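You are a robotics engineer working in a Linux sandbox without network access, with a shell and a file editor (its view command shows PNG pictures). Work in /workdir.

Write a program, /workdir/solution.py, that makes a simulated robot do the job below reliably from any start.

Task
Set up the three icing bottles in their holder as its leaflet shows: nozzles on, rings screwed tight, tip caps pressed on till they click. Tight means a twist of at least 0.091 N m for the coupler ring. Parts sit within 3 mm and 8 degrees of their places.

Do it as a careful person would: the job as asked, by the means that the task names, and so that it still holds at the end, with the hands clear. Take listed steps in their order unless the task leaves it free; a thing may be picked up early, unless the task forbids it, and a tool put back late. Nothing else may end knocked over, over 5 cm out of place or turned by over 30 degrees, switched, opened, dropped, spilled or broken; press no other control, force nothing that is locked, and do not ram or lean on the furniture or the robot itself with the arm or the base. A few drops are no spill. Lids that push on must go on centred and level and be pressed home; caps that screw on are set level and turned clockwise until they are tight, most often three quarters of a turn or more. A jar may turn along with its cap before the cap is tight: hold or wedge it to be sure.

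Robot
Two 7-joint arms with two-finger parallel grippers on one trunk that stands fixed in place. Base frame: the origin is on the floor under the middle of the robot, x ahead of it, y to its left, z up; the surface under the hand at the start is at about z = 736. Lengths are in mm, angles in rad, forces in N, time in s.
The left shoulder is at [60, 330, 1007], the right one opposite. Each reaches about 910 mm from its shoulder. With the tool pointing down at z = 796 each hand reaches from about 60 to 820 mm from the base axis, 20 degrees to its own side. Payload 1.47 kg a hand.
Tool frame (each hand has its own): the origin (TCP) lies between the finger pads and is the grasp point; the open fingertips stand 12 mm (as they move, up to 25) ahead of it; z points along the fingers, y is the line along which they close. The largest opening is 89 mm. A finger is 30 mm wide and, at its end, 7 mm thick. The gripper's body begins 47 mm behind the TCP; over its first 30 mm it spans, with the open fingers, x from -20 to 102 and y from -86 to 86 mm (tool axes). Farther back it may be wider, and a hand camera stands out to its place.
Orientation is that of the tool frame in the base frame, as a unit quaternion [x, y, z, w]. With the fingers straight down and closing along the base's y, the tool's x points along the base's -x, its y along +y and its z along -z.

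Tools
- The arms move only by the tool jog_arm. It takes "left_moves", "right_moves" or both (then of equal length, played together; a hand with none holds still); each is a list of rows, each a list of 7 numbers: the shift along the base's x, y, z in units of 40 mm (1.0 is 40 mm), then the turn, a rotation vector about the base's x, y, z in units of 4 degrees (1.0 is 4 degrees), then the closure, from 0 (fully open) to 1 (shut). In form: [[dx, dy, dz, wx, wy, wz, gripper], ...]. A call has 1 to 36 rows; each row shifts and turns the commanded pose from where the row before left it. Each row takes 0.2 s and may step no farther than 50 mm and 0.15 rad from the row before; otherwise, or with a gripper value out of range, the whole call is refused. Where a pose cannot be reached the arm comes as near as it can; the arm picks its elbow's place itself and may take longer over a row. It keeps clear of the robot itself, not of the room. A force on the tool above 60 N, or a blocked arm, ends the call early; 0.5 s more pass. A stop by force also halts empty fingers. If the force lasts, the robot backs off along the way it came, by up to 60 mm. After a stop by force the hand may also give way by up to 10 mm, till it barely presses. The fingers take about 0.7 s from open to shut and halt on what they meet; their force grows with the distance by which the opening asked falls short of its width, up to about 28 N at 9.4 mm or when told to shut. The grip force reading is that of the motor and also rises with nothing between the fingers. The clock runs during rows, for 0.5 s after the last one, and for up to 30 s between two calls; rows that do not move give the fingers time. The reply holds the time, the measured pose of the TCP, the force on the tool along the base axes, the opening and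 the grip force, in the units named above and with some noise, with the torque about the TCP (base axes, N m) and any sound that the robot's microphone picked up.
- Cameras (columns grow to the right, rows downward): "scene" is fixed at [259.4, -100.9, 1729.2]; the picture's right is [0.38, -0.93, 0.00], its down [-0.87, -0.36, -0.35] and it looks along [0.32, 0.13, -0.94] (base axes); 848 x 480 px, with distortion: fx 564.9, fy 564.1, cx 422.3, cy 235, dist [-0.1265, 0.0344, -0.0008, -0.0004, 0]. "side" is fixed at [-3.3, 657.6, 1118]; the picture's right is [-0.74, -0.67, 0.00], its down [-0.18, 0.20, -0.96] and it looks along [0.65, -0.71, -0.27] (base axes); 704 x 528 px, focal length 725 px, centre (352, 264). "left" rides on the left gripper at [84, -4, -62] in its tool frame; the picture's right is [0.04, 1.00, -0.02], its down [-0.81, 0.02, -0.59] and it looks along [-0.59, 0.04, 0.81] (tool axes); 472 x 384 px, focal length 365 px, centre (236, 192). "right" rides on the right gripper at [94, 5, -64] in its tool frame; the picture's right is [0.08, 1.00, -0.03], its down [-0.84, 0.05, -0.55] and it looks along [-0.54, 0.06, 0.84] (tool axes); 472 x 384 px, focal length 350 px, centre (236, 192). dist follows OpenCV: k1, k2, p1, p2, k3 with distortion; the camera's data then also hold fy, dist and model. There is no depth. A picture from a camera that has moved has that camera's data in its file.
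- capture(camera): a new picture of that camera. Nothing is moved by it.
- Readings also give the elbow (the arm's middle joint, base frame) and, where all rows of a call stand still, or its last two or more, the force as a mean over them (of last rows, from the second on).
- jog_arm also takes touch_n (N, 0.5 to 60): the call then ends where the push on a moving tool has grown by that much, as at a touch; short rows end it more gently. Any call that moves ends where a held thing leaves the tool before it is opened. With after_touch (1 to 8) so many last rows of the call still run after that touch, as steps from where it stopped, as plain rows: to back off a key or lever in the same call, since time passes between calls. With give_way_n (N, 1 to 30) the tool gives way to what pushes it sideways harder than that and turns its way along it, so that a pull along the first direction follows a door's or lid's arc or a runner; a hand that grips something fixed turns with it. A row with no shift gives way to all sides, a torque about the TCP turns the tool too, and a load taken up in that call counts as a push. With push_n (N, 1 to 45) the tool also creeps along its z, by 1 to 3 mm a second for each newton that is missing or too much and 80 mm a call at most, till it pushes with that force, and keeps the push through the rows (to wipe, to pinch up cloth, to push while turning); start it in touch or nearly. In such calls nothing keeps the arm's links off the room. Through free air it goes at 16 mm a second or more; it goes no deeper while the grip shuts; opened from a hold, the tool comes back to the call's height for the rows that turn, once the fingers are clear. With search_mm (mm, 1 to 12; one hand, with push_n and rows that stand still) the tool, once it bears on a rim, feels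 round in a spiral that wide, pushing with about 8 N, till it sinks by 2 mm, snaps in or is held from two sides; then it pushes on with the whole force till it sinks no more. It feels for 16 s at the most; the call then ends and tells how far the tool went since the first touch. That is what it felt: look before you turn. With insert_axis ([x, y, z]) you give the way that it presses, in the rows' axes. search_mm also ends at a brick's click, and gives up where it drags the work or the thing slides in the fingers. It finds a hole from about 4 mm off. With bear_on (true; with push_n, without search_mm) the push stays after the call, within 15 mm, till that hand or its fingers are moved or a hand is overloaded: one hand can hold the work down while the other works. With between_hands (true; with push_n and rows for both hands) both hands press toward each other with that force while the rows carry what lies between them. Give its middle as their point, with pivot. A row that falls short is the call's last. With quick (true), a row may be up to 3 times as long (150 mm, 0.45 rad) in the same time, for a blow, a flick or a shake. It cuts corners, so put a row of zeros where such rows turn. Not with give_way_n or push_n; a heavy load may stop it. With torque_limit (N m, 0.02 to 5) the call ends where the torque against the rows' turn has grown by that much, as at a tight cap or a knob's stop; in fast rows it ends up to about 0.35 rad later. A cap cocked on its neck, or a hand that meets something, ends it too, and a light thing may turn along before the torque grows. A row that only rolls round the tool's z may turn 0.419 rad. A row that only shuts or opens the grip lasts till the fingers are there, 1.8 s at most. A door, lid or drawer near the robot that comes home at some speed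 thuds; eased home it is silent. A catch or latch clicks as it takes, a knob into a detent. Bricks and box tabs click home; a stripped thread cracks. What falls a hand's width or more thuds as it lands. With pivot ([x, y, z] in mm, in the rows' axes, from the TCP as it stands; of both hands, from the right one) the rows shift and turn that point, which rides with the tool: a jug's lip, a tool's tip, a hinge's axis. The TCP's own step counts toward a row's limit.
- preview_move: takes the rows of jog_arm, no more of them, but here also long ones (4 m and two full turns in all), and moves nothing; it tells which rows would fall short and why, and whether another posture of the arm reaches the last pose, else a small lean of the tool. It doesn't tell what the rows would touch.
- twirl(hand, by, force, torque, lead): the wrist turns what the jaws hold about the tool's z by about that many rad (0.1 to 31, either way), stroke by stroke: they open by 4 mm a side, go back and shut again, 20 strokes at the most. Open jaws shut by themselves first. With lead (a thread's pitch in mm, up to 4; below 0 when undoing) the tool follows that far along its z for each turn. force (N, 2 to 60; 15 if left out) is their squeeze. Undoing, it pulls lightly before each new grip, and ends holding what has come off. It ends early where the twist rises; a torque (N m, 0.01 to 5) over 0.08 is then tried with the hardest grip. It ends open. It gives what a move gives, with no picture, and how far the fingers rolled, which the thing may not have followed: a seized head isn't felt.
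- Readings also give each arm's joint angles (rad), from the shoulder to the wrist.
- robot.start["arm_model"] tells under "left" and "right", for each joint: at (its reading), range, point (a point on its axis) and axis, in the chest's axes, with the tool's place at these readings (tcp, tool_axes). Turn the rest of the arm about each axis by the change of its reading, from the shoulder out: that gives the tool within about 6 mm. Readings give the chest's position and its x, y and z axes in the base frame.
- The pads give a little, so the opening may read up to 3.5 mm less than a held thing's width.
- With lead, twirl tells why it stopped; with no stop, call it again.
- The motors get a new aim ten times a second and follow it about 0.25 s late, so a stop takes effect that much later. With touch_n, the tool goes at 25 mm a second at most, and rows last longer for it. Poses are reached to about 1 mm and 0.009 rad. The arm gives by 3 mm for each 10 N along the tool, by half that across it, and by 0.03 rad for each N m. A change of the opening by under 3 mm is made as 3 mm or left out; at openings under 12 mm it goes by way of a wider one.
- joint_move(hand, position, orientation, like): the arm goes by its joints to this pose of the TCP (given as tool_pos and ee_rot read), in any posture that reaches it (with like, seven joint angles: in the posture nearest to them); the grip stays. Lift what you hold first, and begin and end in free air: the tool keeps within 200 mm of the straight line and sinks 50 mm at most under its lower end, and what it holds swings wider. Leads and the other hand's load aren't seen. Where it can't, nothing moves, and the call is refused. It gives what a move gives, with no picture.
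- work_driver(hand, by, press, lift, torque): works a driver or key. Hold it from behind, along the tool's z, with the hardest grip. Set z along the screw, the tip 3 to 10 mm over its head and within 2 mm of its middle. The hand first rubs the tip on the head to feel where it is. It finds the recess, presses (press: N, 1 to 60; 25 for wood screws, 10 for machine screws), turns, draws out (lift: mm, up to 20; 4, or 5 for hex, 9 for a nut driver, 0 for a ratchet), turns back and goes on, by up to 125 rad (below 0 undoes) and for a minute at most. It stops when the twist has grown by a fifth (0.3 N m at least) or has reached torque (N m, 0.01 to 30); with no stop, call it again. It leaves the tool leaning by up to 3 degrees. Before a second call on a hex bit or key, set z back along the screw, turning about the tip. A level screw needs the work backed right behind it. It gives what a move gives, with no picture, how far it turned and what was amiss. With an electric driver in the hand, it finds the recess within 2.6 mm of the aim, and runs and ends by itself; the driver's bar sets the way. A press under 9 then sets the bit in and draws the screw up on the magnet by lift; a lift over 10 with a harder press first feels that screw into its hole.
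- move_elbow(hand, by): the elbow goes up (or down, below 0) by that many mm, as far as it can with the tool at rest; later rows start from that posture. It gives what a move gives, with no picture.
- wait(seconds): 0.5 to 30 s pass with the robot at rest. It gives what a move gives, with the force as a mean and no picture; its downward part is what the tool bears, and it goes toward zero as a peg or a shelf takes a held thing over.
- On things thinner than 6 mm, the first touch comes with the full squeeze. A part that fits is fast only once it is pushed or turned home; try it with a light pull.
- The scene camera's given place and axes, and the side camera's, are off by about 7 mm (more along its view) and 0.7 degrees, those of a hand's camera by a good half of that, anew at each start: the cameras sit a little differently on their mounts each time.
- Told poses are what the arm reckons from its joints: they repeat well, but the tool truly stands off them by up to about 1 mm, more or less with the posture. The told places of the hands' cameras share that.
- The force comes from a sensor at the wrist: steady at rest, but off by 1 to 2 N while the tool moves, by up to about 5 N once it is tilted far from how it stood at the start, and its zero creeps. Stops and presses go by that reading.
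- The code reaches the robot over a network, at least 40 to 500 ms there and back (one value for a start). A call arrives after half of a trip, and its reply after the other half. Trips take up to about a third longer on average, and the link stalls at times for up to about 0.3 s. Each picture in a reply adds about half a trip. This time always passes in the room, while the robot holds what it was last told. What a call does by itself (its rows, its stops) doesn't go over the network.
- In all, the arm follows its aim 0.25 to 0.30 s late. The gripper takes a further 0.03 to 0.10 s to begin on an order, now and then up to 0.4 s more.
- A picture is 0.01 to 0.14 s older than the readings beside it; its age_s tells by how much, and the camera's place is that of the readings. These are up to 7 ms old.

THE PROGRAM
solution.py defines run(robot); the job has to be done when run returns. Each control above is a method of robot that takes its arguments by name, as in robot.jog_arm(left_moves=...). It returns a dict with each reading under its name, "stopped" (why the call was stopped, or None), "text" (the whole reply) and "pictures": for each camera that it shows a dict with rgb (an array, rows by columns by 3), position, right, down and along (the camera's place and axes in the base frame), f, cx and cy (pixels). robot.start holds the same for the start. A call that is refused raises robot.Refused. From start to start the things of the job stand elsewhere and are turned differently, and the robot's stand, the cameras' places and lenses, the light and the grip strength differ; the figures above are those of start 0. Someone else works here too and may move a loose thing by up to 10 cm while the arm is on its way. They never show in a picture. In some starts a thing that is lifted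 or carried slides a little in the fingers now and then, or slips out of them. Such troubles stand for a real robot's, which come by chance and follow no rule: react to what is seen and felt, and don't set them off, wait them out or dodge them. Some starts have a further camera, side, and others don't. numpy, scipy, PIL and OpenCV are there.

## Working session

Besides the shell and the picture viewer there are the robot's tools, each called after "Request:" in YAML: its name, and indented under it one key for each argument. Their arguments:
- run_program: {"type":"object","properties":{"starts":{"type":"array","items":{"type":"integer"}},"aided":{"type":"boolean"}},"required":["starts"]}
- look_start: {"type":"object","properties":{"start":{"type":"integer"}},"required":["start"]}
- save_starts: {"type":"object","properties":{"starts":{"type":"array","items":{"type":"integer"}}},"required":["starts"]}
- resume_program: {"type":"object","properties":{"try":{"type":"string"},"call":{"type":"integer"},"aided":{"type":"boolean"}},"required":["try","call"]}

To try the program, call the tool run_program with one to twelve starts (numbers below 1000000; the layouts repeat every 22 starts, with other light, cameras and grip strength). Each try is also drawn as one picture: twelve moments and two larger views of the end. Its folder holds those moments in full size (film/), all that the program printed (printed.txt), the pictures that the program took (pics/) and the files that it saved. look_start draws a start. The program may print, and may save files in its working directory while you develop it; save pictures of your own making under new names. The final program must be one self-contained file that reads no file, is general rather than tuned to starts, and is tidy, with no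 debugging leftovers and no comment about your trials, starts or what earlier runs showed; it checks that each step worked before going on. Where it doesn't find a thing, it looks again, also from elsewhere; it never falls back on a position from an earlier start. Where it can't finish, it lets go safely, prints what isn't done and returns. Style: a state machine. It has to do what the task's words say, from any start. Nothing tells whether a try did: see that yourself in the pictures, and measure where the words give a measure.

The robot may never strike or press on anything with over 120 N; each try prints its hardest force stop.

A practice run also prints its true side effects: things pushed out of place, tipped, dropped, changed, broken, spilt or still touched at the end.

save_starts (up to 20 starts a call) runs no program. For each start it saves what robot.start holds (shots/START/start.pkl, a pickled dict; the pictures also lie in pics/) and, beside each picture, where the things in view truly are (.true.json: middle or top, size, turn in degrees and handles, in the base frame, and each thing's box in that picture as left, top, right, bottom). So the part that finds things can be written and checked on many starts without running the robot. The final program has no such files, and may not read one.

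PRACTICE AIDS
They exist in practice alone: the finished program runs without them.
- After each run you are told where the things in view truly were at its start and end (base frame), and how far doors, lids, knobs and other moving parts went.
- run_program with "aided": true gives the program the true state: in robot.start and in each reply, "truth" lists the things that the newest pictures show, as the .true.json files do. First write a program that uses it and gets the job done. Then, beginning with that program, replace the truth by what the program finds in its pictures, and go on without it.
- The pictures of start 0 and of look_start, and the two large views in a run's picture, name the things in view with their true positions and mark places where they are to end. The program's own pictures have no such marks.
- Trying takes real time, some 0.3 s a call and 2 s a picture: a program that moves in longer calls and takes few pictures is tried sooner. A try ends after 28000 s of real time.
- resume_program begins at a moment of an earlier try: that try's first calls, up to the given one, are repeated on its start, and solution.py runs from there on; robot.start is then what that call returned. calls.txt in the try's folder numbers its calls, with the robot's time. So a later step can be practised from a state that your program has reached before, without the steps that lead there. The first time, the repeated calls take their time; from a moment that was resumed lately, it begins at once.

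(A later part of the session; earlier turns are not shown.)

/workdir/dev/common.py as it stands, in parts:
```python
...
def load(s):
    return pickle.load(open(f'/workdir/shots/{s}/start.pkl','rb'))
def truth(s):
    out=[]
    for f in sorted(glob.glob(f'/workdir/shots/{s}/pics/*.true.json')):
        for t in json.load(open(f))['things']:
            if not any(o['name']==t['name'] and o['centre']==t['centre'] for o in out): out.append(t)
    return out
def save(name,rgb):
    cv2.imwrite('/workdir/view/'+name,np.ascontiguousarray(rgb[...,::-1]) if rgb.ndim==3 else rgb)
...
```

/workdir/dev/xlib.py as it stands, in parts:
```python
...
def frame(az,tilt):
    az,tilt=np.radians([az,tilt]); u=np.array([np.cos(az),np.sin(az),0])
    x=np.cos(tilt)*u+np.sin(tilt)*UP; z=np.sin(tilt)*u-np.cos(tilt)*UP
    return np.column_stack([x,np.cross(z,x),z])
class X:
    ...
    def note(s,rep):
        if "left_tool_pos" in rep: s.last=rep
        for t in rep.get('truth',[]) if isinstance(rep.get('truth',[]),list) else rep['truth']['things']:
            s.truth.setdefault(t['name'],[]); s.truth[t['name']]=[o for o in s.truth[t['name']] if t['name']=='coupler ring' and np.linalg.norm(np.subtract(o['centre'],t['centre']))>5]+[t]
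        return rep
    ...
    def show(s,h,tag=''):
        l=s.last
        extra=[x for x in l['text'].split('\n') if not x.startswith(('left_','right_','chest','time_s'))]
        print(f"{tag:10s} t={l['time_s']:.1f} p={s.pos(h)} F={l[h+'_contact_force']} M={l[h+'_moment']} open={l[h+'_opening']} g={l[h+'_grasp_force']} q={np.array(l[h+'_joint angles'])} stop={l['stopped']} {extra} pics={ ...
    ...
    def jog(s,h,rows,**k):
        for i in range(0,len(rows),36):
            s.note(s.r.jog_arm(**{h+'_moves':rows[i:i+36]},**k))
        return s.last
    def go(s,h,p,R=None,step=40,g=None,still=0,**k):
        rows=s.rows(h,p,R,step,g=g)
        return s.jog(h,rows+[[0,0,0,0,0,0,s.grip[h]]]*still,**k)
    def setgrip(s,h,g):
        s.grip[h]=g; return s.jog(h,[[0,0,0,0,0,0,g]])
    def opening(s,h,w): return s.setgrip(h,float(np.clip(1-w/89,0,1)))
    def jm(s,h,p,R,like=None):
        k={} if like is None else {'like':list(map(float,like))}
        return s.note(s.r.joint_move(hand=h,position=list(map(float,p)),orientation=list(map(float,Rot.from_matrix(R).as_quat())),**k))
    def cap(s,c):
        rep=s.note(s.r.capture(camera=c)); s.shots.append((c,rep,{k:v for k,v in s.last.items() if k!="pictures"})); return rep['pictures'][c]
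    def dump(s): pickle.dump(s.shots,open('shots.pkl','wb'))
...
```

View /workdir/view/a.png

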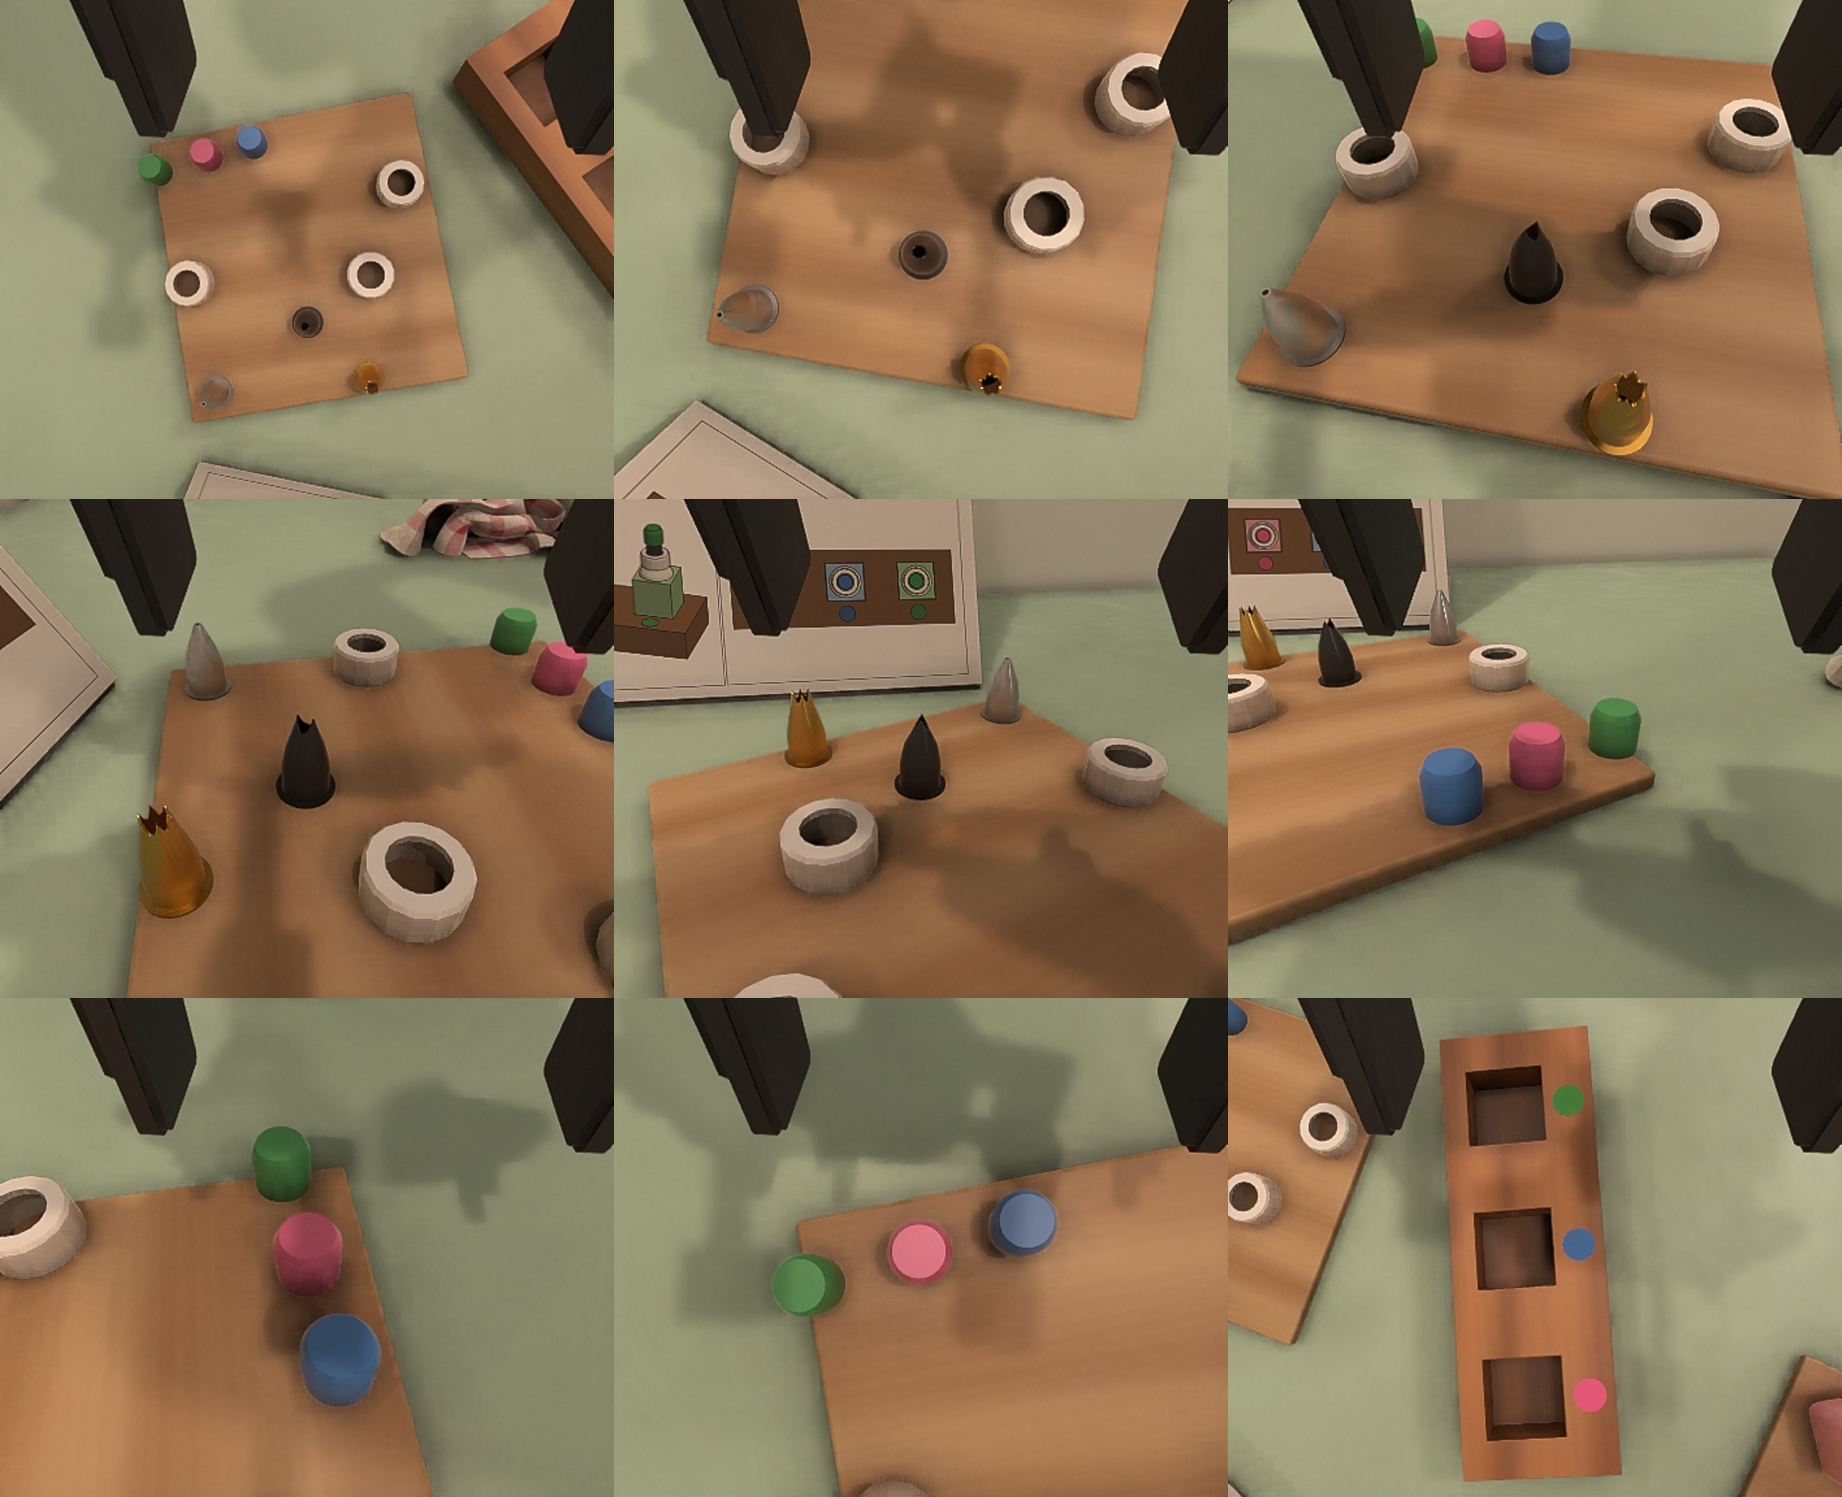

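View /workdir/view/b.png

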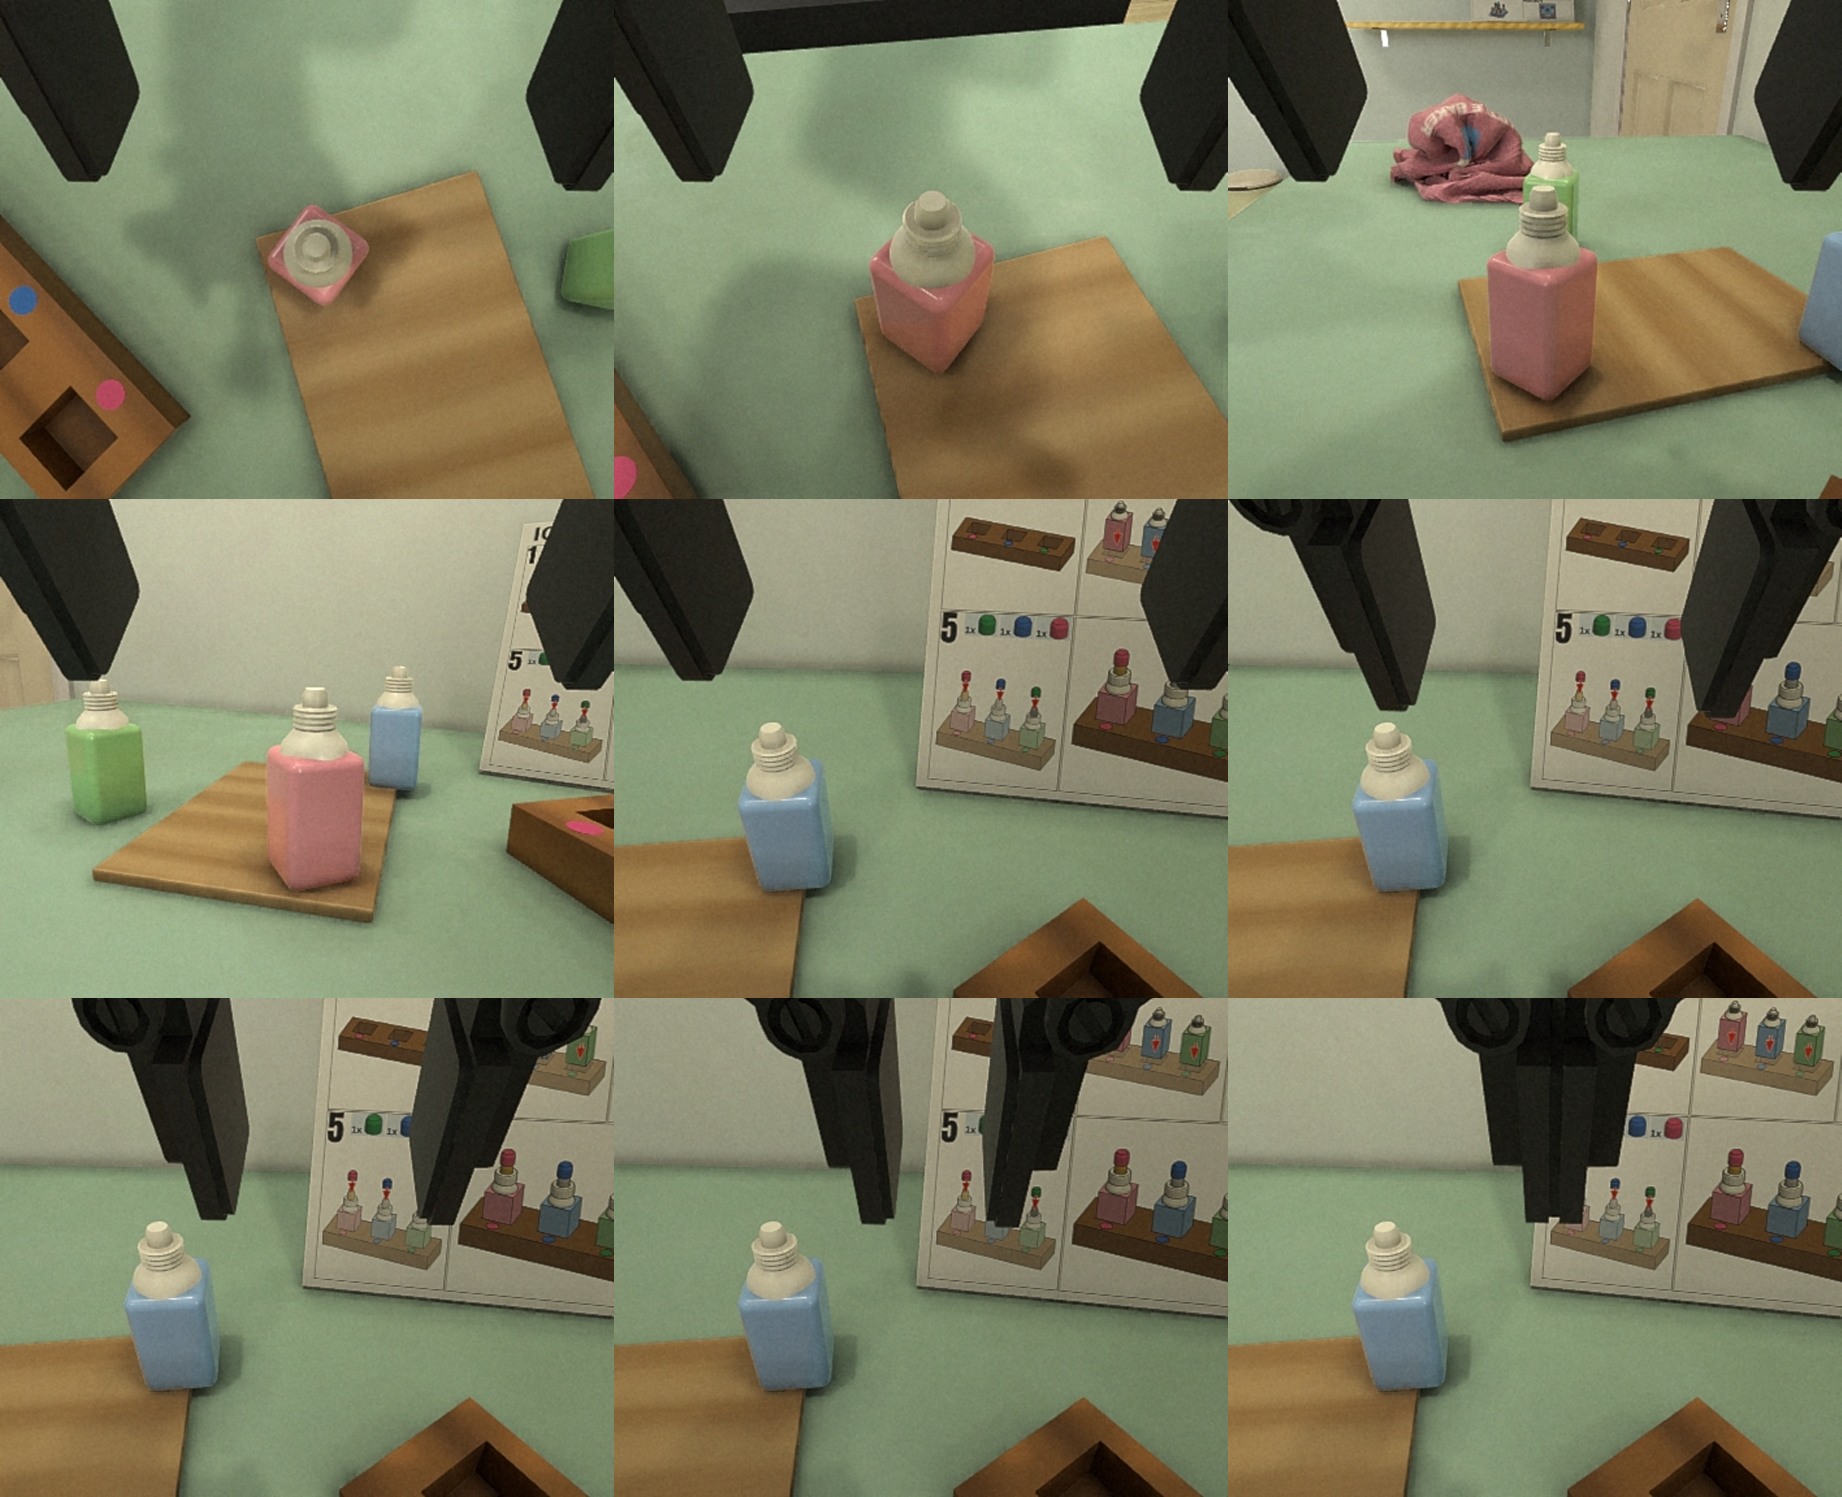

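```bash
cd /workdir/dev; cat > vis0.py <<'E'
import numpy as np, cv2
from scipy.spatial import ConvexHull
from scipy.spatial.transform import Rotation as Rot
from scipy.optimize import least_squares
np.set_printoptions(precision=2, suppress=True, linewidth=200)
class View:
    def __init__(s,p):
        s.rgb=p['rgb']; s.R0=Rot.from_matrix(np.column_stack([p['right'],p['down'],p['along']])).as_matrix(); s.p0=np.array(p['position'],float); s.f=p['f']; s.c=np.array([p['cx'],p['cy']])-0.5
        s.img=cv2.GaussianBlur(s.rgb.astype(np.float32),(0,0),0.6); s.set(np.zeros(6))
    def set(s,m):
        s.R=s.R0@Rot.from_rotvec(m[3:]/100).as_matrix(); s.p=s.p0+s.R0@m[:3]
    def project(s,P):
        q=(P-s.p)@s.R; return q[...,:2]/q[...,2:]*s.f+s.c
    def hit(s,uv,n,p0):
        d=np.append((np.array(uv,float)-s.c)/s.f,1)@s.R.T; return s.p+d*((p0-s.p)@n)/(d@n)
    def sample(s,uv):
        return cv2.remap(s.img,uv[...,0].astype(np.float32),uv[...,1].astype(np.float32),cv2.INTER_CUBIC,borderMode=cv2.BORDER_REPLICATE)
def lathe(prof,n=48):
    a=np.arange(n)*2*np.pi/n
    return np.vstack([np.column_stack([r*np.cos(a),r*np.sin(a),np.full(n,z)]) for r,z in prof])
def box(lo,hi): return np.array([[x,y,z] for x in(lo[0],hi[0]) for y in(lo[1],hi[1]) for z in(lo[2],hi[2])],float)
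def rbox(w,h,r):
    d=np.array([[np.cos(e)*np.cos(a),np.cos(e)*np.sin(a),np.sin(e)] for e in np.radians([0,22,45,68,90]) for a in np.radians([0,22,45,68,90])])
    return np.vstack([(d*r+[w-r,w-r,h/2-r])*[i,j,k]+[0,0,h/2] for i in(-1,1) for j in(-1,1) for k in(-1,1)])
def blocked(eq,P,C):
    a=P@eq[:,:3].T+eq[:,3]+0.15; b=(C-P)@eq[:,:3].T
    t=-a/np.where(abs(b)<1e-9,1e-9,b)
    return np.maximum(np.where(b<0,t,0).max(1),0)<np.minimum(np.where(b>=0,t,1).min(1),1)
def fit(build,x0,views,prior=None,reaches=(8,5,3,2,2,1.5),occl=None,mount=None):
    """build(x,view)-> list of (vertices, kind) in world; kind 'hull' or 'loop'; x[:6] mount"""
    x=np.array(x0,float)
    for reach in reaches:
        obs=[]
        for v in views:
            v.set(x[:6]); ps=build(x,v); eqs={i:ConvexHull(V).equations for i,(V,k) in enumerate(ps) if k!='loop'}
            o=[]
            for i,(V,k) in enumerate(ps):
                if k=='occ' or ((V-v.p)@v.R[:,2]).min()<20: continue
                uv=v.project(V); idx=cv2.convexHull(uv.astype(np.float32),returnPoints=False)[:,0] if k=='hull' else np.arange(len(V))
                nx=np.roll(idx,-1); d=uv[nx]-uv[idx]; L=np.linalg.norm(d,axis=1)+1e-9; cs=np.r_[0,np.cumsum(L)]
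                ss=np.arange(1,cs[-1],2.); j=np.searchsorted(cs,ss)-1; t=((ss-cs[j])/L[j])[:,None]
                a,b=idx[j],nx[j]; P=V[a]*(1-t)+V[b]*t; n=(d/L[:,None])[j][:,::-1]*[1,-1]; u=v.project(P)
                ok=(u>3).all(1)&(u<[468,380]).all(1)
                for i2,eq in eqs.items():
                    if i2!=i and ok.any(): ok[ok]&=~blocked(eq,P[ok],v.p)
                if not ok.any(): continue
                a,b,t,n,u=a[ok],b[ok],t[ok],n[ok],u[ok]
                off=np.arange(-reach-.75,reach+.76,.25); c=v.sample(u[:,None]+n[:,None]*off[:,None])
                g=np.linalg.norm(c[:,4:]-c[:,:-4],axis=2); off=off[2:-2]
                pk=(g[:,1:-1]>g[:,:-2])&(g[:,1:-1]>=g[:,2:]); sc=np.sqrt(g[:,1:-1])*pk*np.exp(-.5*(off[1:-1]/reach)**2); m=sc.argmax(1); gg=(g[:,1:-1]*pk)[np.arange(len(m)),m]; ok=gg>7
                o.append((i,a[ok],b[ok],t[ok],n[ok],(u+n*off[1:-1][m][:,None])[ok]))
            obs.append(o)
        def res(x):
            r=[]
            for v,o in zip(views,obs):
                v.set(x[:6]); ps=build(x,v)
                for i,a,b,t,n,u in o: r.append(((v.project(ps[i][0][a]*(1-t)+ps[i][0][b]*t)-u)*n).sum(1))
            r=np.concatenate(r); c=reach/4; r=np.sign(r)*c*np.sqrt(np.log1p((r/c)**2))
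            return np.r_[r,(x-x0)/prior]
        so=least_squares(res,x,max_nfev=6); x=so.x
    print('rms',np.sqrt(np.mean(so.fun**2)),len(so.fun))
    ims=[]
    for v,o in zip(views,obs):
        v.set(x[:6]); ps=build(x,v); im=cv2.resize(v.rgb,None,fx=3,fy=3,interpolation=cv2.INTER_CUBIC)
        for i,a,b,t,n,u in o:
            for q in v.project(ps[i][0][a]*(1-t)+ps[i][0][b]*t): cv2.circle(im,tuple(np.round(q*3+1).astype(int)),1,(255,255,0),-1)
        ims.append(im)
    return x,ims
E
cat > shape1.py <<'E'
from vis0 import *; from common import *
S=pickle.load(open('../runs/004_start0/shots.pkl','rb'))
V=[]
for c,r,l in S[:9]:
    v=View(r['pictures'][c]); v.tp=np.array(l[c+'_tool_pos']); v.tR=Rot.from_quat(l[c+'_ee_rot']).as_matrix(); V.append(v)
pos=np.array([[689,-184],[707,-290],[654,-229],[618,-188],[554,-171],[632,-312],[541,-308],[530,-276],[553,-345],[547,-21]],float)
names=dict(z=744.7,rr=15.8,rh=13.5,rt=14.5,rH=15.3,rhole=9.3,cr=10.2,ch=14,ct=8,cH=18.4,fl=11,fh=1,n0=8.8,n8=8.8,n14=8.2,g20=7,g27=5,s20=6.5,s26=4.3,s32=1.5,b20=7,b27=4.5,yaw=-142,L=128,W=44,top=770.7,sp=82,so=6,sw=23,dy=-30,dr=9)
K=list(names); x0=np.r_[np.zeros(6),pos.ravel(),list(names.values())]; prior=np.r_[[10]*3,[2]*3,[.3]*20,[3]*len(K)]
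def build(x,v):
    P=x[6:26].reshape(-1,2); d=type('o',(),dict(zip(K,x[26:]))); o=[]
    at=lambda i:np.r_[P[i],d.z]
    for i,tail in enumerate([[(d.g20,20),(d.g27,27)],[(d.s20,20),(d.s26,26),(d.s32,32.7)],[(d.b20,20),(d.b27,27)]]):
        o+=[(lathe([(d.fl,0),(d.fl,d.fh)])+at(i),'hull'),(lathe([(d.n0,0.5),(d.n8,8),(d.n14,14)]+tail)+at(i),'hull')]
    for i in(3,4,5): o+=[(lathe([(d.rr,0),(d.rr,d.rh),(d.rt,d.rH)])+at(i),'hull'),(lathe([(d.rhole,d.rH)])+at(i),'loop')]
    for i in(6,7,8): o+=[(lathe([(d.cr,0),(d.cr,d.ch),(d.ct,d.cH)])+at(i),'hull')]
    R=Rot.from_euler('z',d.yaw,degrees=True).as_matrix(); w=lambda Q:Q@R.T+np.r_[P[9],d.top]
    o.append((w(box([-d.L,-d.W,-34.8],[d.L,d.W,0])),'hull'))
    for k in(-1,0,1):
        o.append((w(np.array([[1,1,0],[1,-1,0],[-1,-1,0],[-1,1,0]])*d.sw+[k*d.sp,d.so,0]),'loop')); o.append((w(lathe([(d.dr,0)])+[k*d.sp,d.dy,0]),'loop'))
    for sg in(-1,1): o.append((box([-19,sg*40,-50],[19,sg*62,17])@v.tR.T+v.tp,'occ'))
    return o
p1=prior.copy(); p1[6:]=.01
x,_=fit(build,x0,V,p1,(14,9,6)); x0[:6]=x[:6]; print(x[:6])
x,ims=fit(build,x0,V,prior,(5,3,2,1.5))
print(x[:6],(x[6:26]-x0[6:26])); print({k:round(float(a),2) for k,a in zip(K,x[26:])})
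save('a.png',ims[3][::-1,::-1][200:1100])
E
time python3 shape1.py
```

```text
rms 0.9903455572593638 5606
[-0.06  0.68  2.11 -0.64 -0.1  -0.82]
rms 0.2897600268695403 5512
[-0.6   0.79  2.39 -0.62  0.22 -0.53] [ 0.11 -0.37 -0.18 -0.28 -0.06 -0.1   0.36  0.04  0.55  0.07  0.09 -0.84 -0.42 -0.55 -0.48 -0.31 -0.04  0.14  0.23 -0.75]
{'z': 744.65, 'rr': 15.53, 'rh': 14.06, 'rt': 14.76, 'rH': 15.3, 'rhole': 9.34, 'cr': 10.23, 'ch': 13.52, 'ct': 8.36, 'cH': 17.99, 'fl': 11.07, 'fh': 1.12, 'n0': 8.83, 'n8': 8.75, 'n14': 8.11, 'g20': 6.69, 'g27': 4.94, 's20': 6.75, 's26': 4.41, 's32': 1.25, 'b20': 6.7, 'b27': 3.99, 'yaw': -142.41, 'L': 127.46, 'W': 43.77, 'top': 770.85, 'sp': 83.73, 'so': 7.33, 'sw': 22.38, 'dy': -29.41, 'dr': 9.17}
real	0m18.507s
user	0m23.145s
sys	0m0.272s
```

View /workdir/view/a.png

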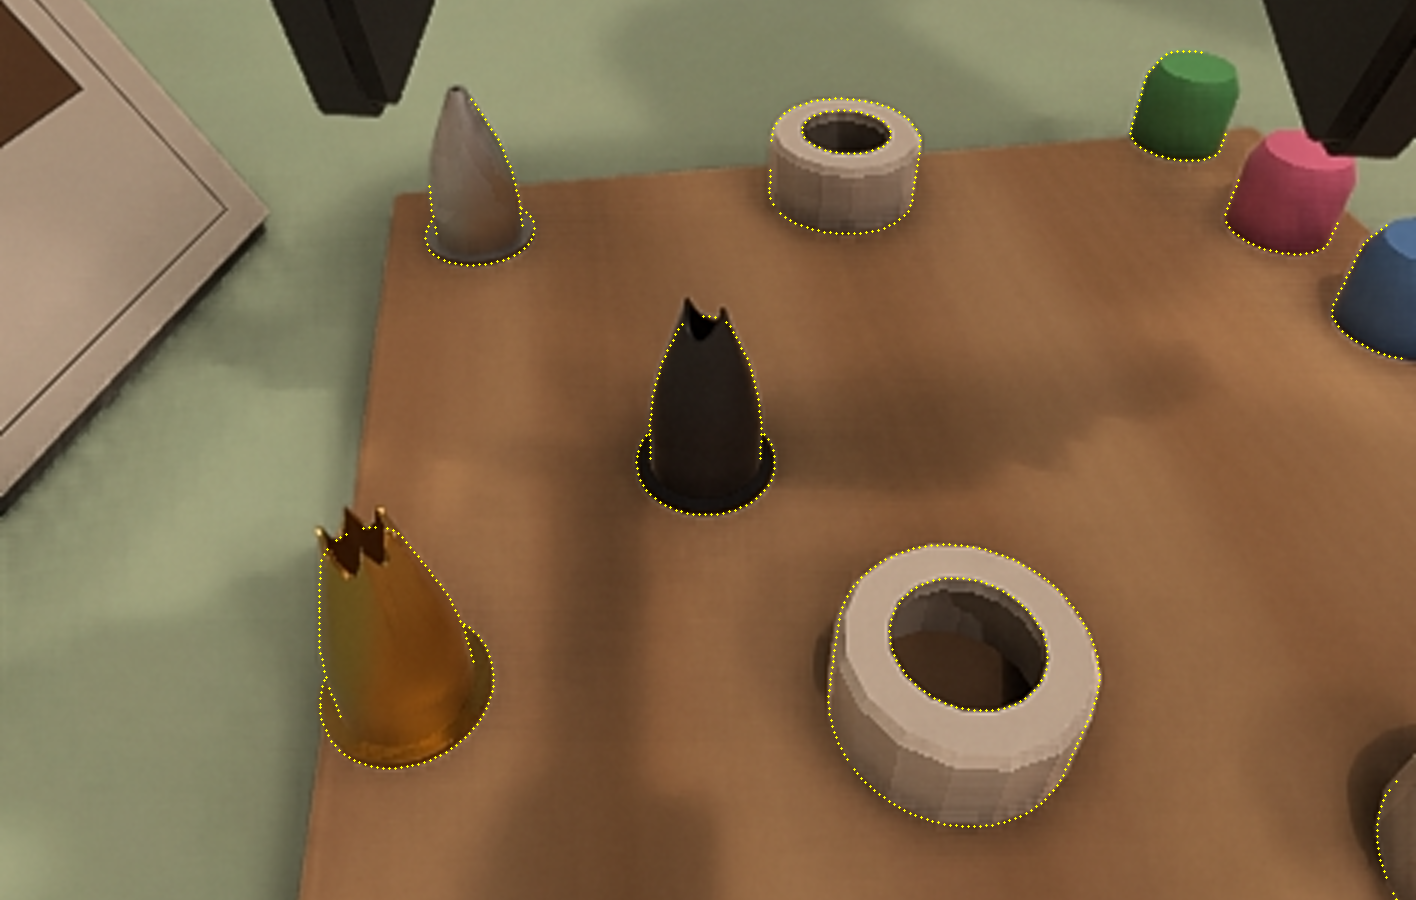

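```bash
cd /workdir/dev; cat > shape2.py <<'E'
from vis0 import *; from common import *
S=pickle.load(open('../runs/004_start0/shots.pkl','rb'))
V=[]
for c,r,l in S[:18]:
    v=View(r['pictures'][c]); v.tp=np.array(l[c+'_tool_pos']); v.tR=Rot.from_quat(l[c+'_ee_rot']).as_matrix(); v.w=l[c+'_opening']; V.append(v)
pos=np.array([[531,194,744.3,135],[712,188,744.3,-172],[565,377,736,-110]],float)
names=dict(w=21.4,h=71,r=4,d0=18,z0=71,d1=16,z1=77,d2=11,z2=83,nr=11.5,nz0=85,nz=95.5,sr=6.5,st=5.7,H=104.2)
K=list(names); x0=np.r_[np.zeros(6),pos.ravel(),list(names.values())]; prior=np.r_[[10]*3,[2]*3,[.3]*12,[3]*len(K)]
def build(x,v):
    P=x[6:18].reshape(-1,4); d=type('o',(),dict(zip(K,x[18:]))); o=[]
    for p in P:
        R=Rot.from_euler('z',p[3],degrees=True).as_matrix()
        for Q in [rbox(d.w,d.h,d.r),lathe([(d.d0,d.z0),(d.d1,d.z1),(d.d2,d.z2)]),lathe([(d.nr,d.nz0),(d.nr,d.nz)]),lathe([(d.sr,d.nz),(d.st,d.H)])]: o.append((Q@R.T+p[:3],'hull'))
    R=Rot.from_euler('z',-142.4,degrees=True).as_matrix(); w=lambda Q:Q@R.T+np.r_[547.1,-21.4,770.85]
    for k in(-1,0,1): o.append((w(lathe([(9.17,0)])+[k*83.7,-29.4,0]),'loop'))
    for sg in(-1,1): o.append((box([-19,sg*(v.w/2-3),-50],[19,sg*(v.w/2+15),27 if v.w<80 else 15])@v.tR.T+v.tp,'occ'))
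    return o
p1=prior.copy(); p1[6:]=.01
x,_=fit(build,x0,V[9:14],p1,(14,9,6)); x0[:6]=x[:6]; print(x[:6])
x,ims=fit(build,x0,V[9:14],prior,(5,3,2,1.5))
print(x[:6],(x[6:18]-x0[6:18])); print({k:round(float(a),2) for k,a in zip(K,x[18:])})
A=cv2.resize(ims[3][::-1,::-1][400:930,570:880],None,fx=1.7,fy=1.7)
def fb(x,v):
    hw,tip,t1,step,t2,back,pad,Lk,y0=x[6:]
    tip=tip-Lk+np.sqrt(Lk**2-(v.w/2-y0)**2); o=[]
    for sg in(-1,1):
        o.append((box([-hw,sg*(v.w/2+pad),tip-back],[hw,sg*(v.w/2+t1),tip])@v.tR.T+v.tp,'hull'))
        o.append((box([-hw,sg*(v.w/2+pad+1),tip-back],[hw,sg*(v.w/2+t2),tip-step])@v.tR.T+v.tp,'hull'))
    return o
f0=[15,25,7,18,11,38,0,55,8]
xf,ims=fit(fb,np.r_[x[:6],f0],[V[9]]+V[13:18],np.r_[[.1]*3,[.02]*3,[3]*7,.1,5],(14,9,5,3,2,1.5)); print(xf)
B=ims[3][::-1,::-1][:600,200:1200]
xr,ims=fit(fb,np.r_[-0.6,0.79,2.39,-0.62,0.22,-0.53,xf[6:]],[V[0],V[6],V[7]],np.r_[[1]*3,[.01]*3,[.01]*9],(14,9,5,3,2,1.5)); print(xr)
o=np.zeros((A.shape[0],A.shape[1]+1000,3),np.uint8); o[:,:A.shape[1]]=A; o[:600,A.shape[1]:]=B; o[600:,A.shape[1]:]=ims[2][::-1,::-1][40:40+A.shape[0]-600,:1000]
save('a.png',o)
save('b.png',cv2.resize(S[-1][1]['pictures']['side']['rgb'][:300,120:520],None,fx=2.5,fy=2.5,interpolation=cv2.INTER_CUBIC))
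E
time python3 shape2.py
```

```text
rms 1.0559241135611834 2130
[ 4.58  1.25  6.22  0.1   0.19 -0.19]
rms 0.326619537751295 1875
[ 4.63  1.22  7.84  0.15  0.16 -0.09] [-0.1   0.37  0.14 -0.01 -0.53  0.01 -0.65  0.02  0.11 -0.02  0.01 -0.12]
{'w': 21.3, 'h': 71.4, 'r': 5.91, 'd0': 18.59, 'z0': 70.54, 'd1': 17.36, 'z1': 75.79, 'd2': 11.9, 'z2': 81.86, 'nr': 10.95, 'nz0': 83.04, 'nz': 94.66, 'sr': 6.77, 'st': 5.48, 'H': 103.8}
rms 0.32168856079088154 1592
[ 4.26  1.14  7.77  0.15  0.15 -0.09 15.02 24.44  7.16 16.96 11.45 37.76  0.   54.98  9.1 ]
rms 0.42430348357062914 628
[-0.45  1.14  3.56 -0.62  0.22 -0.53 15.02 24.44  7.16 16.96 11.45 37.76  0.   54.98  9.1 ]
real	0m7.582s
user	0m12.010s
sys	0m0.108s
```

View /workdir/view/a.png

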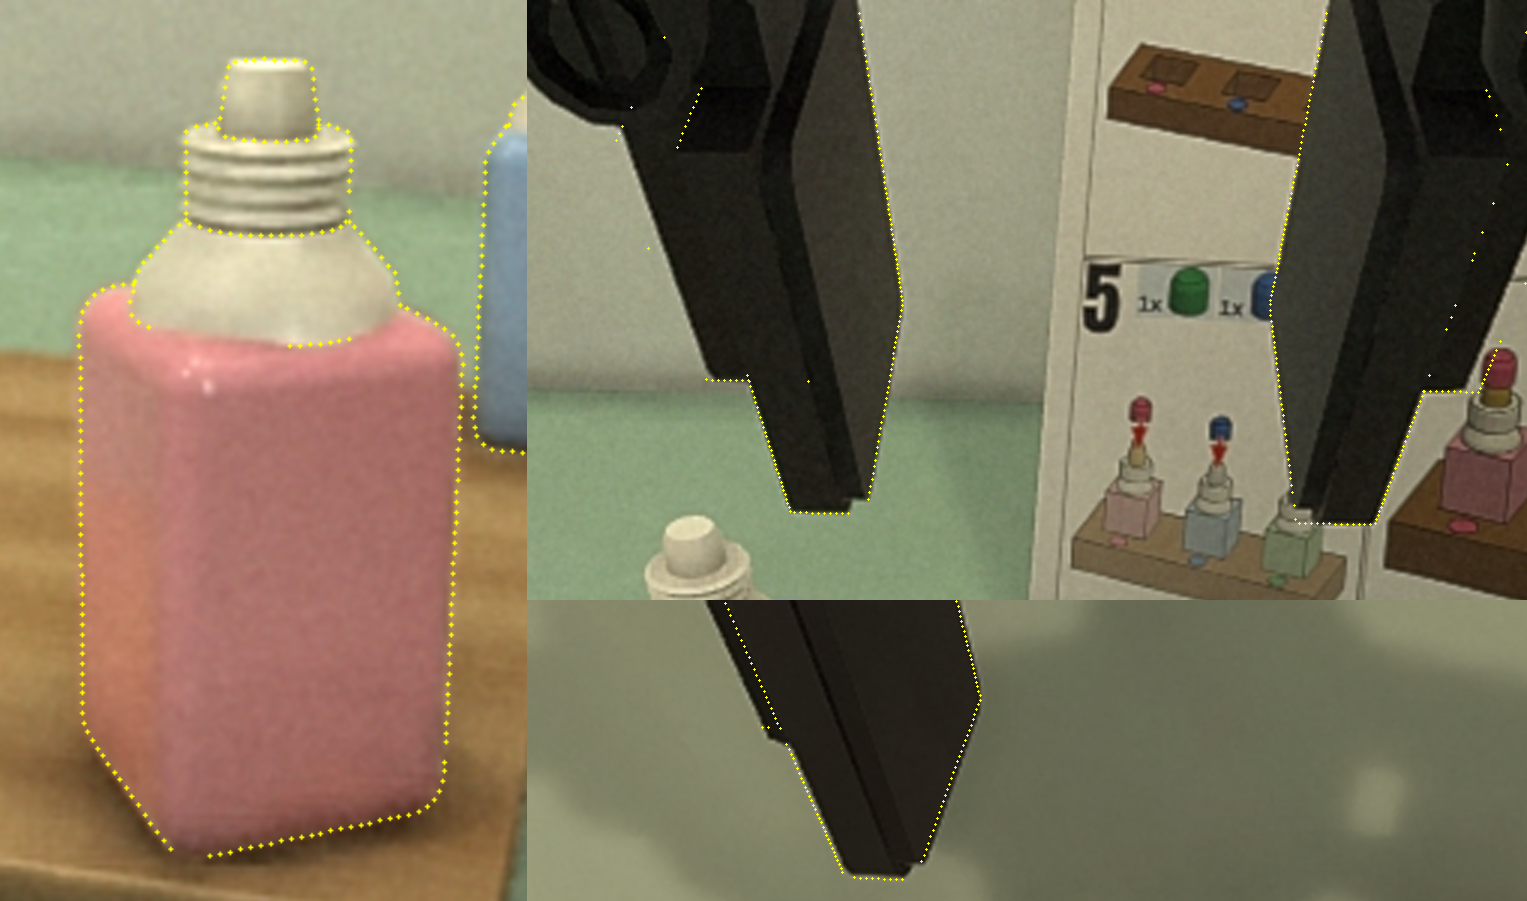

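View /workdir/view/b.png

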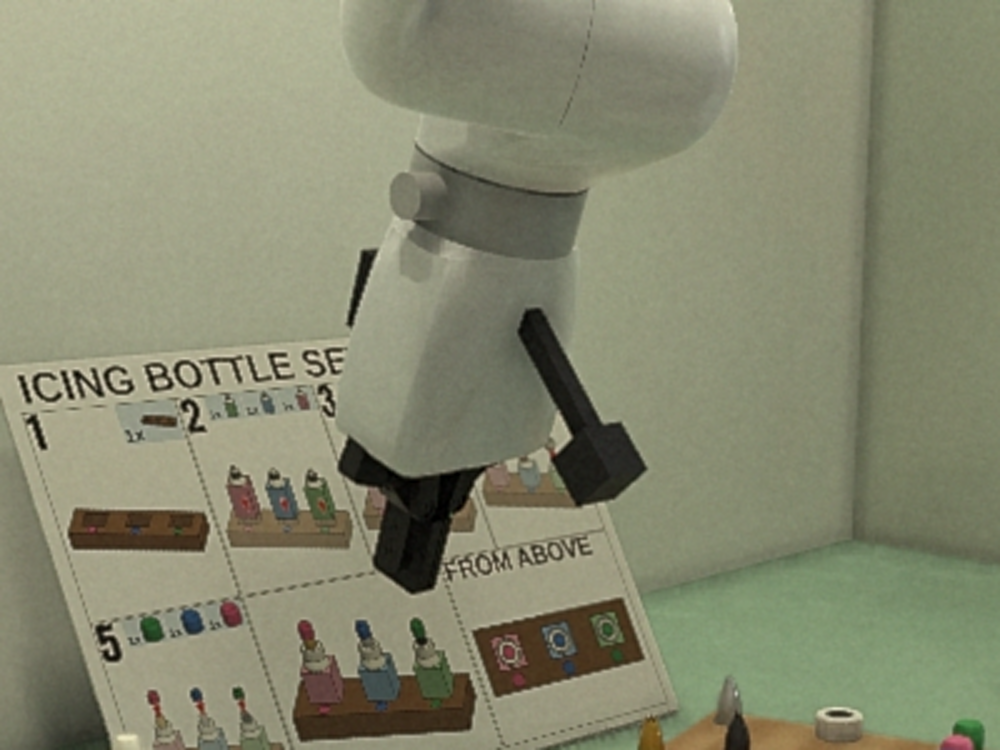

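```bash
cd /workdir/dev; cat > e2.py <<'E'
def run(robot):
    x=X(robot)
    Rh=Rot.from_euler('z',-142.4,degrees=True).as_matrix()
    sock=[np.array([547.2,-21.4,0])+Rh@[k*83.7,7.3,0] for k in(-1,0,1)]
    def tr(*names):
        x.cap('side')
        for n in names: print('   TRUE',[(n,o['centre'],o['yaw'],o['tilt'],o['foot_top_z']) for o in x.truth[n] if n!='coupler ring' or o['centre'][2]>800])
    def z(p,zz): return np.array([p[0],p[1],zz])
    def fine(h,p,R): x.go(h,p,R,still=2); x.go(h,p,R,still=1)
    def steps(h,n,d,lim):
        for i in range(n):
            x.jog(h,[[0,0,-d/40,0,0,0,x.grip[h]]]+[[0]*6+[x.grip[h]]]*2); x.show(h,' step')
            if abs(x.last[h+'_contact_force'][2])>lim: break
    h='left'
    x.jm(h,[450,250,1000],frame(0,0),like=[0,0,0,1.5,0,1.4,0])
    for p,yaw,foot,sk,n in [([531,194],-45,744.3,sock[0],'pink'),([712,188],8,744.3,sock[1],'blue'),([565,377],-20,736,sock[2],'green')]:
        R=frame(yaw,0); x.go(h,z(p,930),R,g=.3); fine(h,z(p,foot+70),R); x.setgrip(h,1); x.show(h,'grip')
        x.go(h,z(p,940),still=3); x.show(h,'lift'); R=frame(-52.4,0); x.go(h,z(sk,940),R); fine(h,z(sk,775+70),R); x.cap(h)
        x.go(h,z(sk,736+70),step=5,touch_n=6); x.show(h,'touch'); x.opening(h,60); x.go(h,z(sk,930)); tr(n+' icing bottle','bottle holder')
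    x.go(h,[350,400,1000],frame(0,0))
    h='right'
    x.jm(h,[480,-300,980],frame(0,0),like=[0,0,0,1.5,0,1.4,0])
    R=frame(20,0)
    for p,sk,n in [([689.1,-184.2],sock[0],'star nozzle'),([706.8,-290],sock[1],'writing nozzle'),([654,-229],sock[2],'leaf nozzle')]:
        x.go(h,z(p,900),R,g=.55); fine(h,z(p,744.7+26.5),R); x.setgrip(h,1); x.show(h,'grip'); x.go(h,z(p,920)); x.go(h,z(sk,920)); fine(h,z(sk,852+26.5),R); x.cap(h)
        x.go(h,z(sk,830+26.5),step=2,touch_n=4); x.show(h,'touch'); x.cap(h); x.opening(h,40); x.go(h,z(sk,920)); tr(n)
    p=[618.3,-188]; sk=sock[0]
    x.go(h,z(p,920),R,g=.4); fine(h,z(p,744.7+26.5),R); x.setgrip(h,1); x.show(h,'grip'); x.go(h,z(p,920)); x.go(h,z(sk,920)); fine(h,z(sk,878+26.5),R); x.cap(h)
    x.go(h,z(sk,820+26.5),step=2,touch_n=4); x.show(h,'touch'); x.cap(h); tr('coupler ring')
    for i in range(12):
        x.jog(h,[[0,0,0,0,0,-2,1]]*2+[[0]*6+[1]]*2,push_n=4); x.show(h,'turn')
    tr('coupler ring')
    x.note(robot.twirl(hand=h,by=12,force=25,torque=0.13,lead=3)); x.show(h,'twirl'); tr('coupler ring','pink icing bottle','bottle holder')
    x.go(h,z(sk,920),g=.4); x.go(h,z(sk,920),frame(-60,0)); x.show(h)
    p=[540.6,-308.3]
    R=frame(-75,0)
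    x.go(h,z(p,920),R,g=.55); fine(h,z(p,744.7+26.5),R); x.setgrip(h,1); x.show(h,'grip'); x.go(h,z(p,920)); x.go(h,z(sk,920)); fine(h,z(sk,878+26.5),R); x.cap(h)
    x.go(h,z(sk,845+26.5),step=2,touch_n=3); x.show(h,'touch'); tr('pink tip cap'); steps(h,14,1,35); x.cap(h); x.opening(h,40); x.go(h,z(sk,930)); tr('pink tip cap','star nozzle','coupler ring'); x.cap(h)
    x.dump()
E
cat xlib.py e2.py > ../solution.py
```

```text
(no output)
```

Request:
run_program:
  starts: [0]
  aided: true

```text
start 0: the program ran to its end; ended at 259 s after 143 calls; force stops 0; side effects: none; picture: runs/005_start0/film.png
truly, at the start (base frame, mm): bottle holder middle [547.0, -21.0, 753.0], turned -142.0 degrees; pink icing bottle middle [531.0, 194.0, 796.0], turned 135.0 degrees; star nozzle middle [689.0, -184.0, 761.0], turned -117.0 degrees; blue icing bottle middle [712.0, 188.0, 796.0], turned -172.0 degrees; writing nozzle middle [707.0, -290.0, 761.0], turned 79.0 degrees; green icing bottle middle [565.0, 377.0, 788.0], turned -110.0 degrees; leaf nozzle middle [654.0, -229.0, 761.0], turned 161.0 degrees; coupler ring middle [618.0, -188.0, 752.0], turned -77.0 degrees; pink tip cap middle [541.0, -308.0, 754.0], turned 12.0 degrees; coupler ring middle [554.0, -171.0, 752.0], turned -177.0 degrees; blue tip cap middle [530.0, -276.0, 754.0], turned -91.0 degrees; coupler ring middle [632.0, -312.0, 752.0], turned -106.0 degrees; green tip cap middle [553.0, -345.0, 754.0], turned -124.0 degrees; nozzle board middle [607.0, -235.0, 740.0], turned -76.0 degrees; tea towel middle [479.0, -566.0, 756.0], its own corners [[614.0, -557.0, 737.0], [544.0, -506.0, 737.0], [348.0, -615.0, 737.0], [447.0, -580.0, 764.0]], 21% lying open; bottle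 board middle [613.0, 250.0, 740.0], turned -81.0 degrees
truly, at the end (base frame, mm): bottle holder middle [547.0, -21.0, 753.0], turned -142.0 degrees; pink icing bottle middle [619.0, 24.0, 796.0], turned 128.0 degrees; star nozzle middle [619.0, 24.0, 856.0], turned -112.0 degrees; blue icing bottle middle [552.0, -27.0, 796.0], turned 128.0 degrees; writing nozzle middle [552.0, -26.0, 856.0], turned 79.0 degrees; green icing bottle middle [485.0, -78.0, 796.0], turned -142.0 degrees; leaf nozzle middle [486.0, -78.0, 856.0], turned 161.0 degrees; coupler ring middle [619.0, 24.0, 836.0], turned 24.0 degrees; pink tip cap middle [619.0, 24.0, 867.0], turned 11.0 degrees; coupler ring middle [555.0, -171.0, 752.0], turned -177.0 degrees; blue tip cap middle [530.0, -276.0, 754.0], turned -91.0 degrees; coupler ring middle [632.0, -312.0, 752.0], turned -106.0 degrees; green tip cap middle [553.0, -345.0, 754.0], turned -124.0 degrees; bottle board middle [613.0, 250.0, 740.0], turned -81.0 degrees; bottle leaflet middle [875.0, -100.0, 869.0], turned -96.0 degrees; nozzle board middle [607.0, -235.0, 740.0], turned -76.0 degrees
1] F=[-0.7, 0.0, 8.7] M=[-0.04, 0.01, 0.0] open=20.4 g=27.9 q=[ 0.99  0.87 -0.72  1.18  0.55  1.28  1.62] stop=None ["right joints allow a turn about the tool's z of: [1.571, -5.061]"] pics=[]
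 step      t=245.6 p=[619.1  24.4 885. ] F=[-0.7, 0.1, 9.9] M=[-0.07, 0.02, 0.0] open=20.4 g=28.1 q=[ 0.99  0.87 -0.72  1.18  0.55  1.27  1.62] stop=None ["right joints allow a turn about the tool's z of: [1.571, -5.061]"] pics=[]
 step      t=246.9 p=[619.4  24.6 884.9] F=[-0.5, 0.4, 10.5] M=[-0.07, 0.06, 0.0] open=20.4 g=28.2 q=[ 0.99  0.87 -0.72  1.18  0.55  1.27  1.62] stop=None ["right joints allow a turn about the tool's z of: [1.571, -5.061]"] pics=[]
 step      t=248.2 p=[619.5  24.7 884.9] F=[-0.6, 0.2, 10.8] M=[-0.04, 0.02, -0.01] open=20.4 g=28.4 q=[ 0.99  0.87 -0.72  1.18  0.55  1.27  1.62] stop=None ["right joints allow a turn about the tool's z of: [1.571, -5.061]"] pics=[]
 step      t=249.6 p=[619.3  24.6 884.1] F=[-2.2, -0.6, 12.6] M=[-0.08, 0.07, -0.01] open=20.4 g=28.3 q=[ 0.99  0.87 -0.72  1.18  0.55  1.27  1.62] stop=None ["right joints allow a turn about the tool's z of: [1.571, -5.061]", 'heard: snap'] pics=[]
 step      t=250.9 p=[619.5  24.5 884.1] F=[-2.5, 0.2, 13.9] M=[-0.11, 0.13, -0.01] open=20.4 g=27.3 q=[ 0.99  0.87 -0.72  1.18  0.55  1.27  1.62] stop=None ["right joints allow a turn about the tool's z of: [1.571, -5.061]"] pics=[]
 step      t=252.2 p=[619.8  24.9 884.1] F=[-2.4, -0.7, 15.2] M=[-0.11, 0.11, -0.01] open=20.4 g=27.9 q=[ 0.99  0.87 -0.72  1.18  0.55  1.27  1.62] stop=None ["right joints allow a turn about the tool's z of: [1.571, -5.061]"] pics=[]
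 step      t=253.5 p=[619.6  24.6 884. ] F=[-2.6, 0.2, 16.4] M=[-0.1, 0.13, -0.01] open=20.4 g=27.6 q=[ 0.99  0.87 -0.72  1.18  0.55  1.27  1.62] stop=None ["right joints allow a turn about the tool's z of: [1.571, -5.061]"] pics=[]
 step      t=254.8 p=[619.6  24.9 884.1] F=[-3.0, -0.4, 17.6] M=[-0.07, 0.14, -0.01] open=20.4 g=28.3 q=[ 0.99  0.87 -0.72  1.18  0.55  1.27  1.62] stop=None ["right joints allow a turn about the tool's z of: [1.571, -5.061]"] pics=[]
   TRUE [('pink tip cap', [619.0, 24.0, 867.0], 11.0, 0, [858.0, 876.0])]
   TRUE [('star nozzle', [619.0, 24.0, 856.0], -112.0, 0, [839.0, 872.0])]
   TRUE [('coupler ring', [617.0, -189.0, 901.0], -77.0, 0, [893.0, 909.0]), ('coupler ring', [617.0, 24.0, 901.0], -77.0, 0, [894.0, 909.0]), ('coupler ring', [618.0, 24.0, 885.0], -77.0, 0, [878.0, 893.0]), ('coupler ring', [619.0, 24.0, 836.0], 24.0, 0, [828.0, 844.0])]
```

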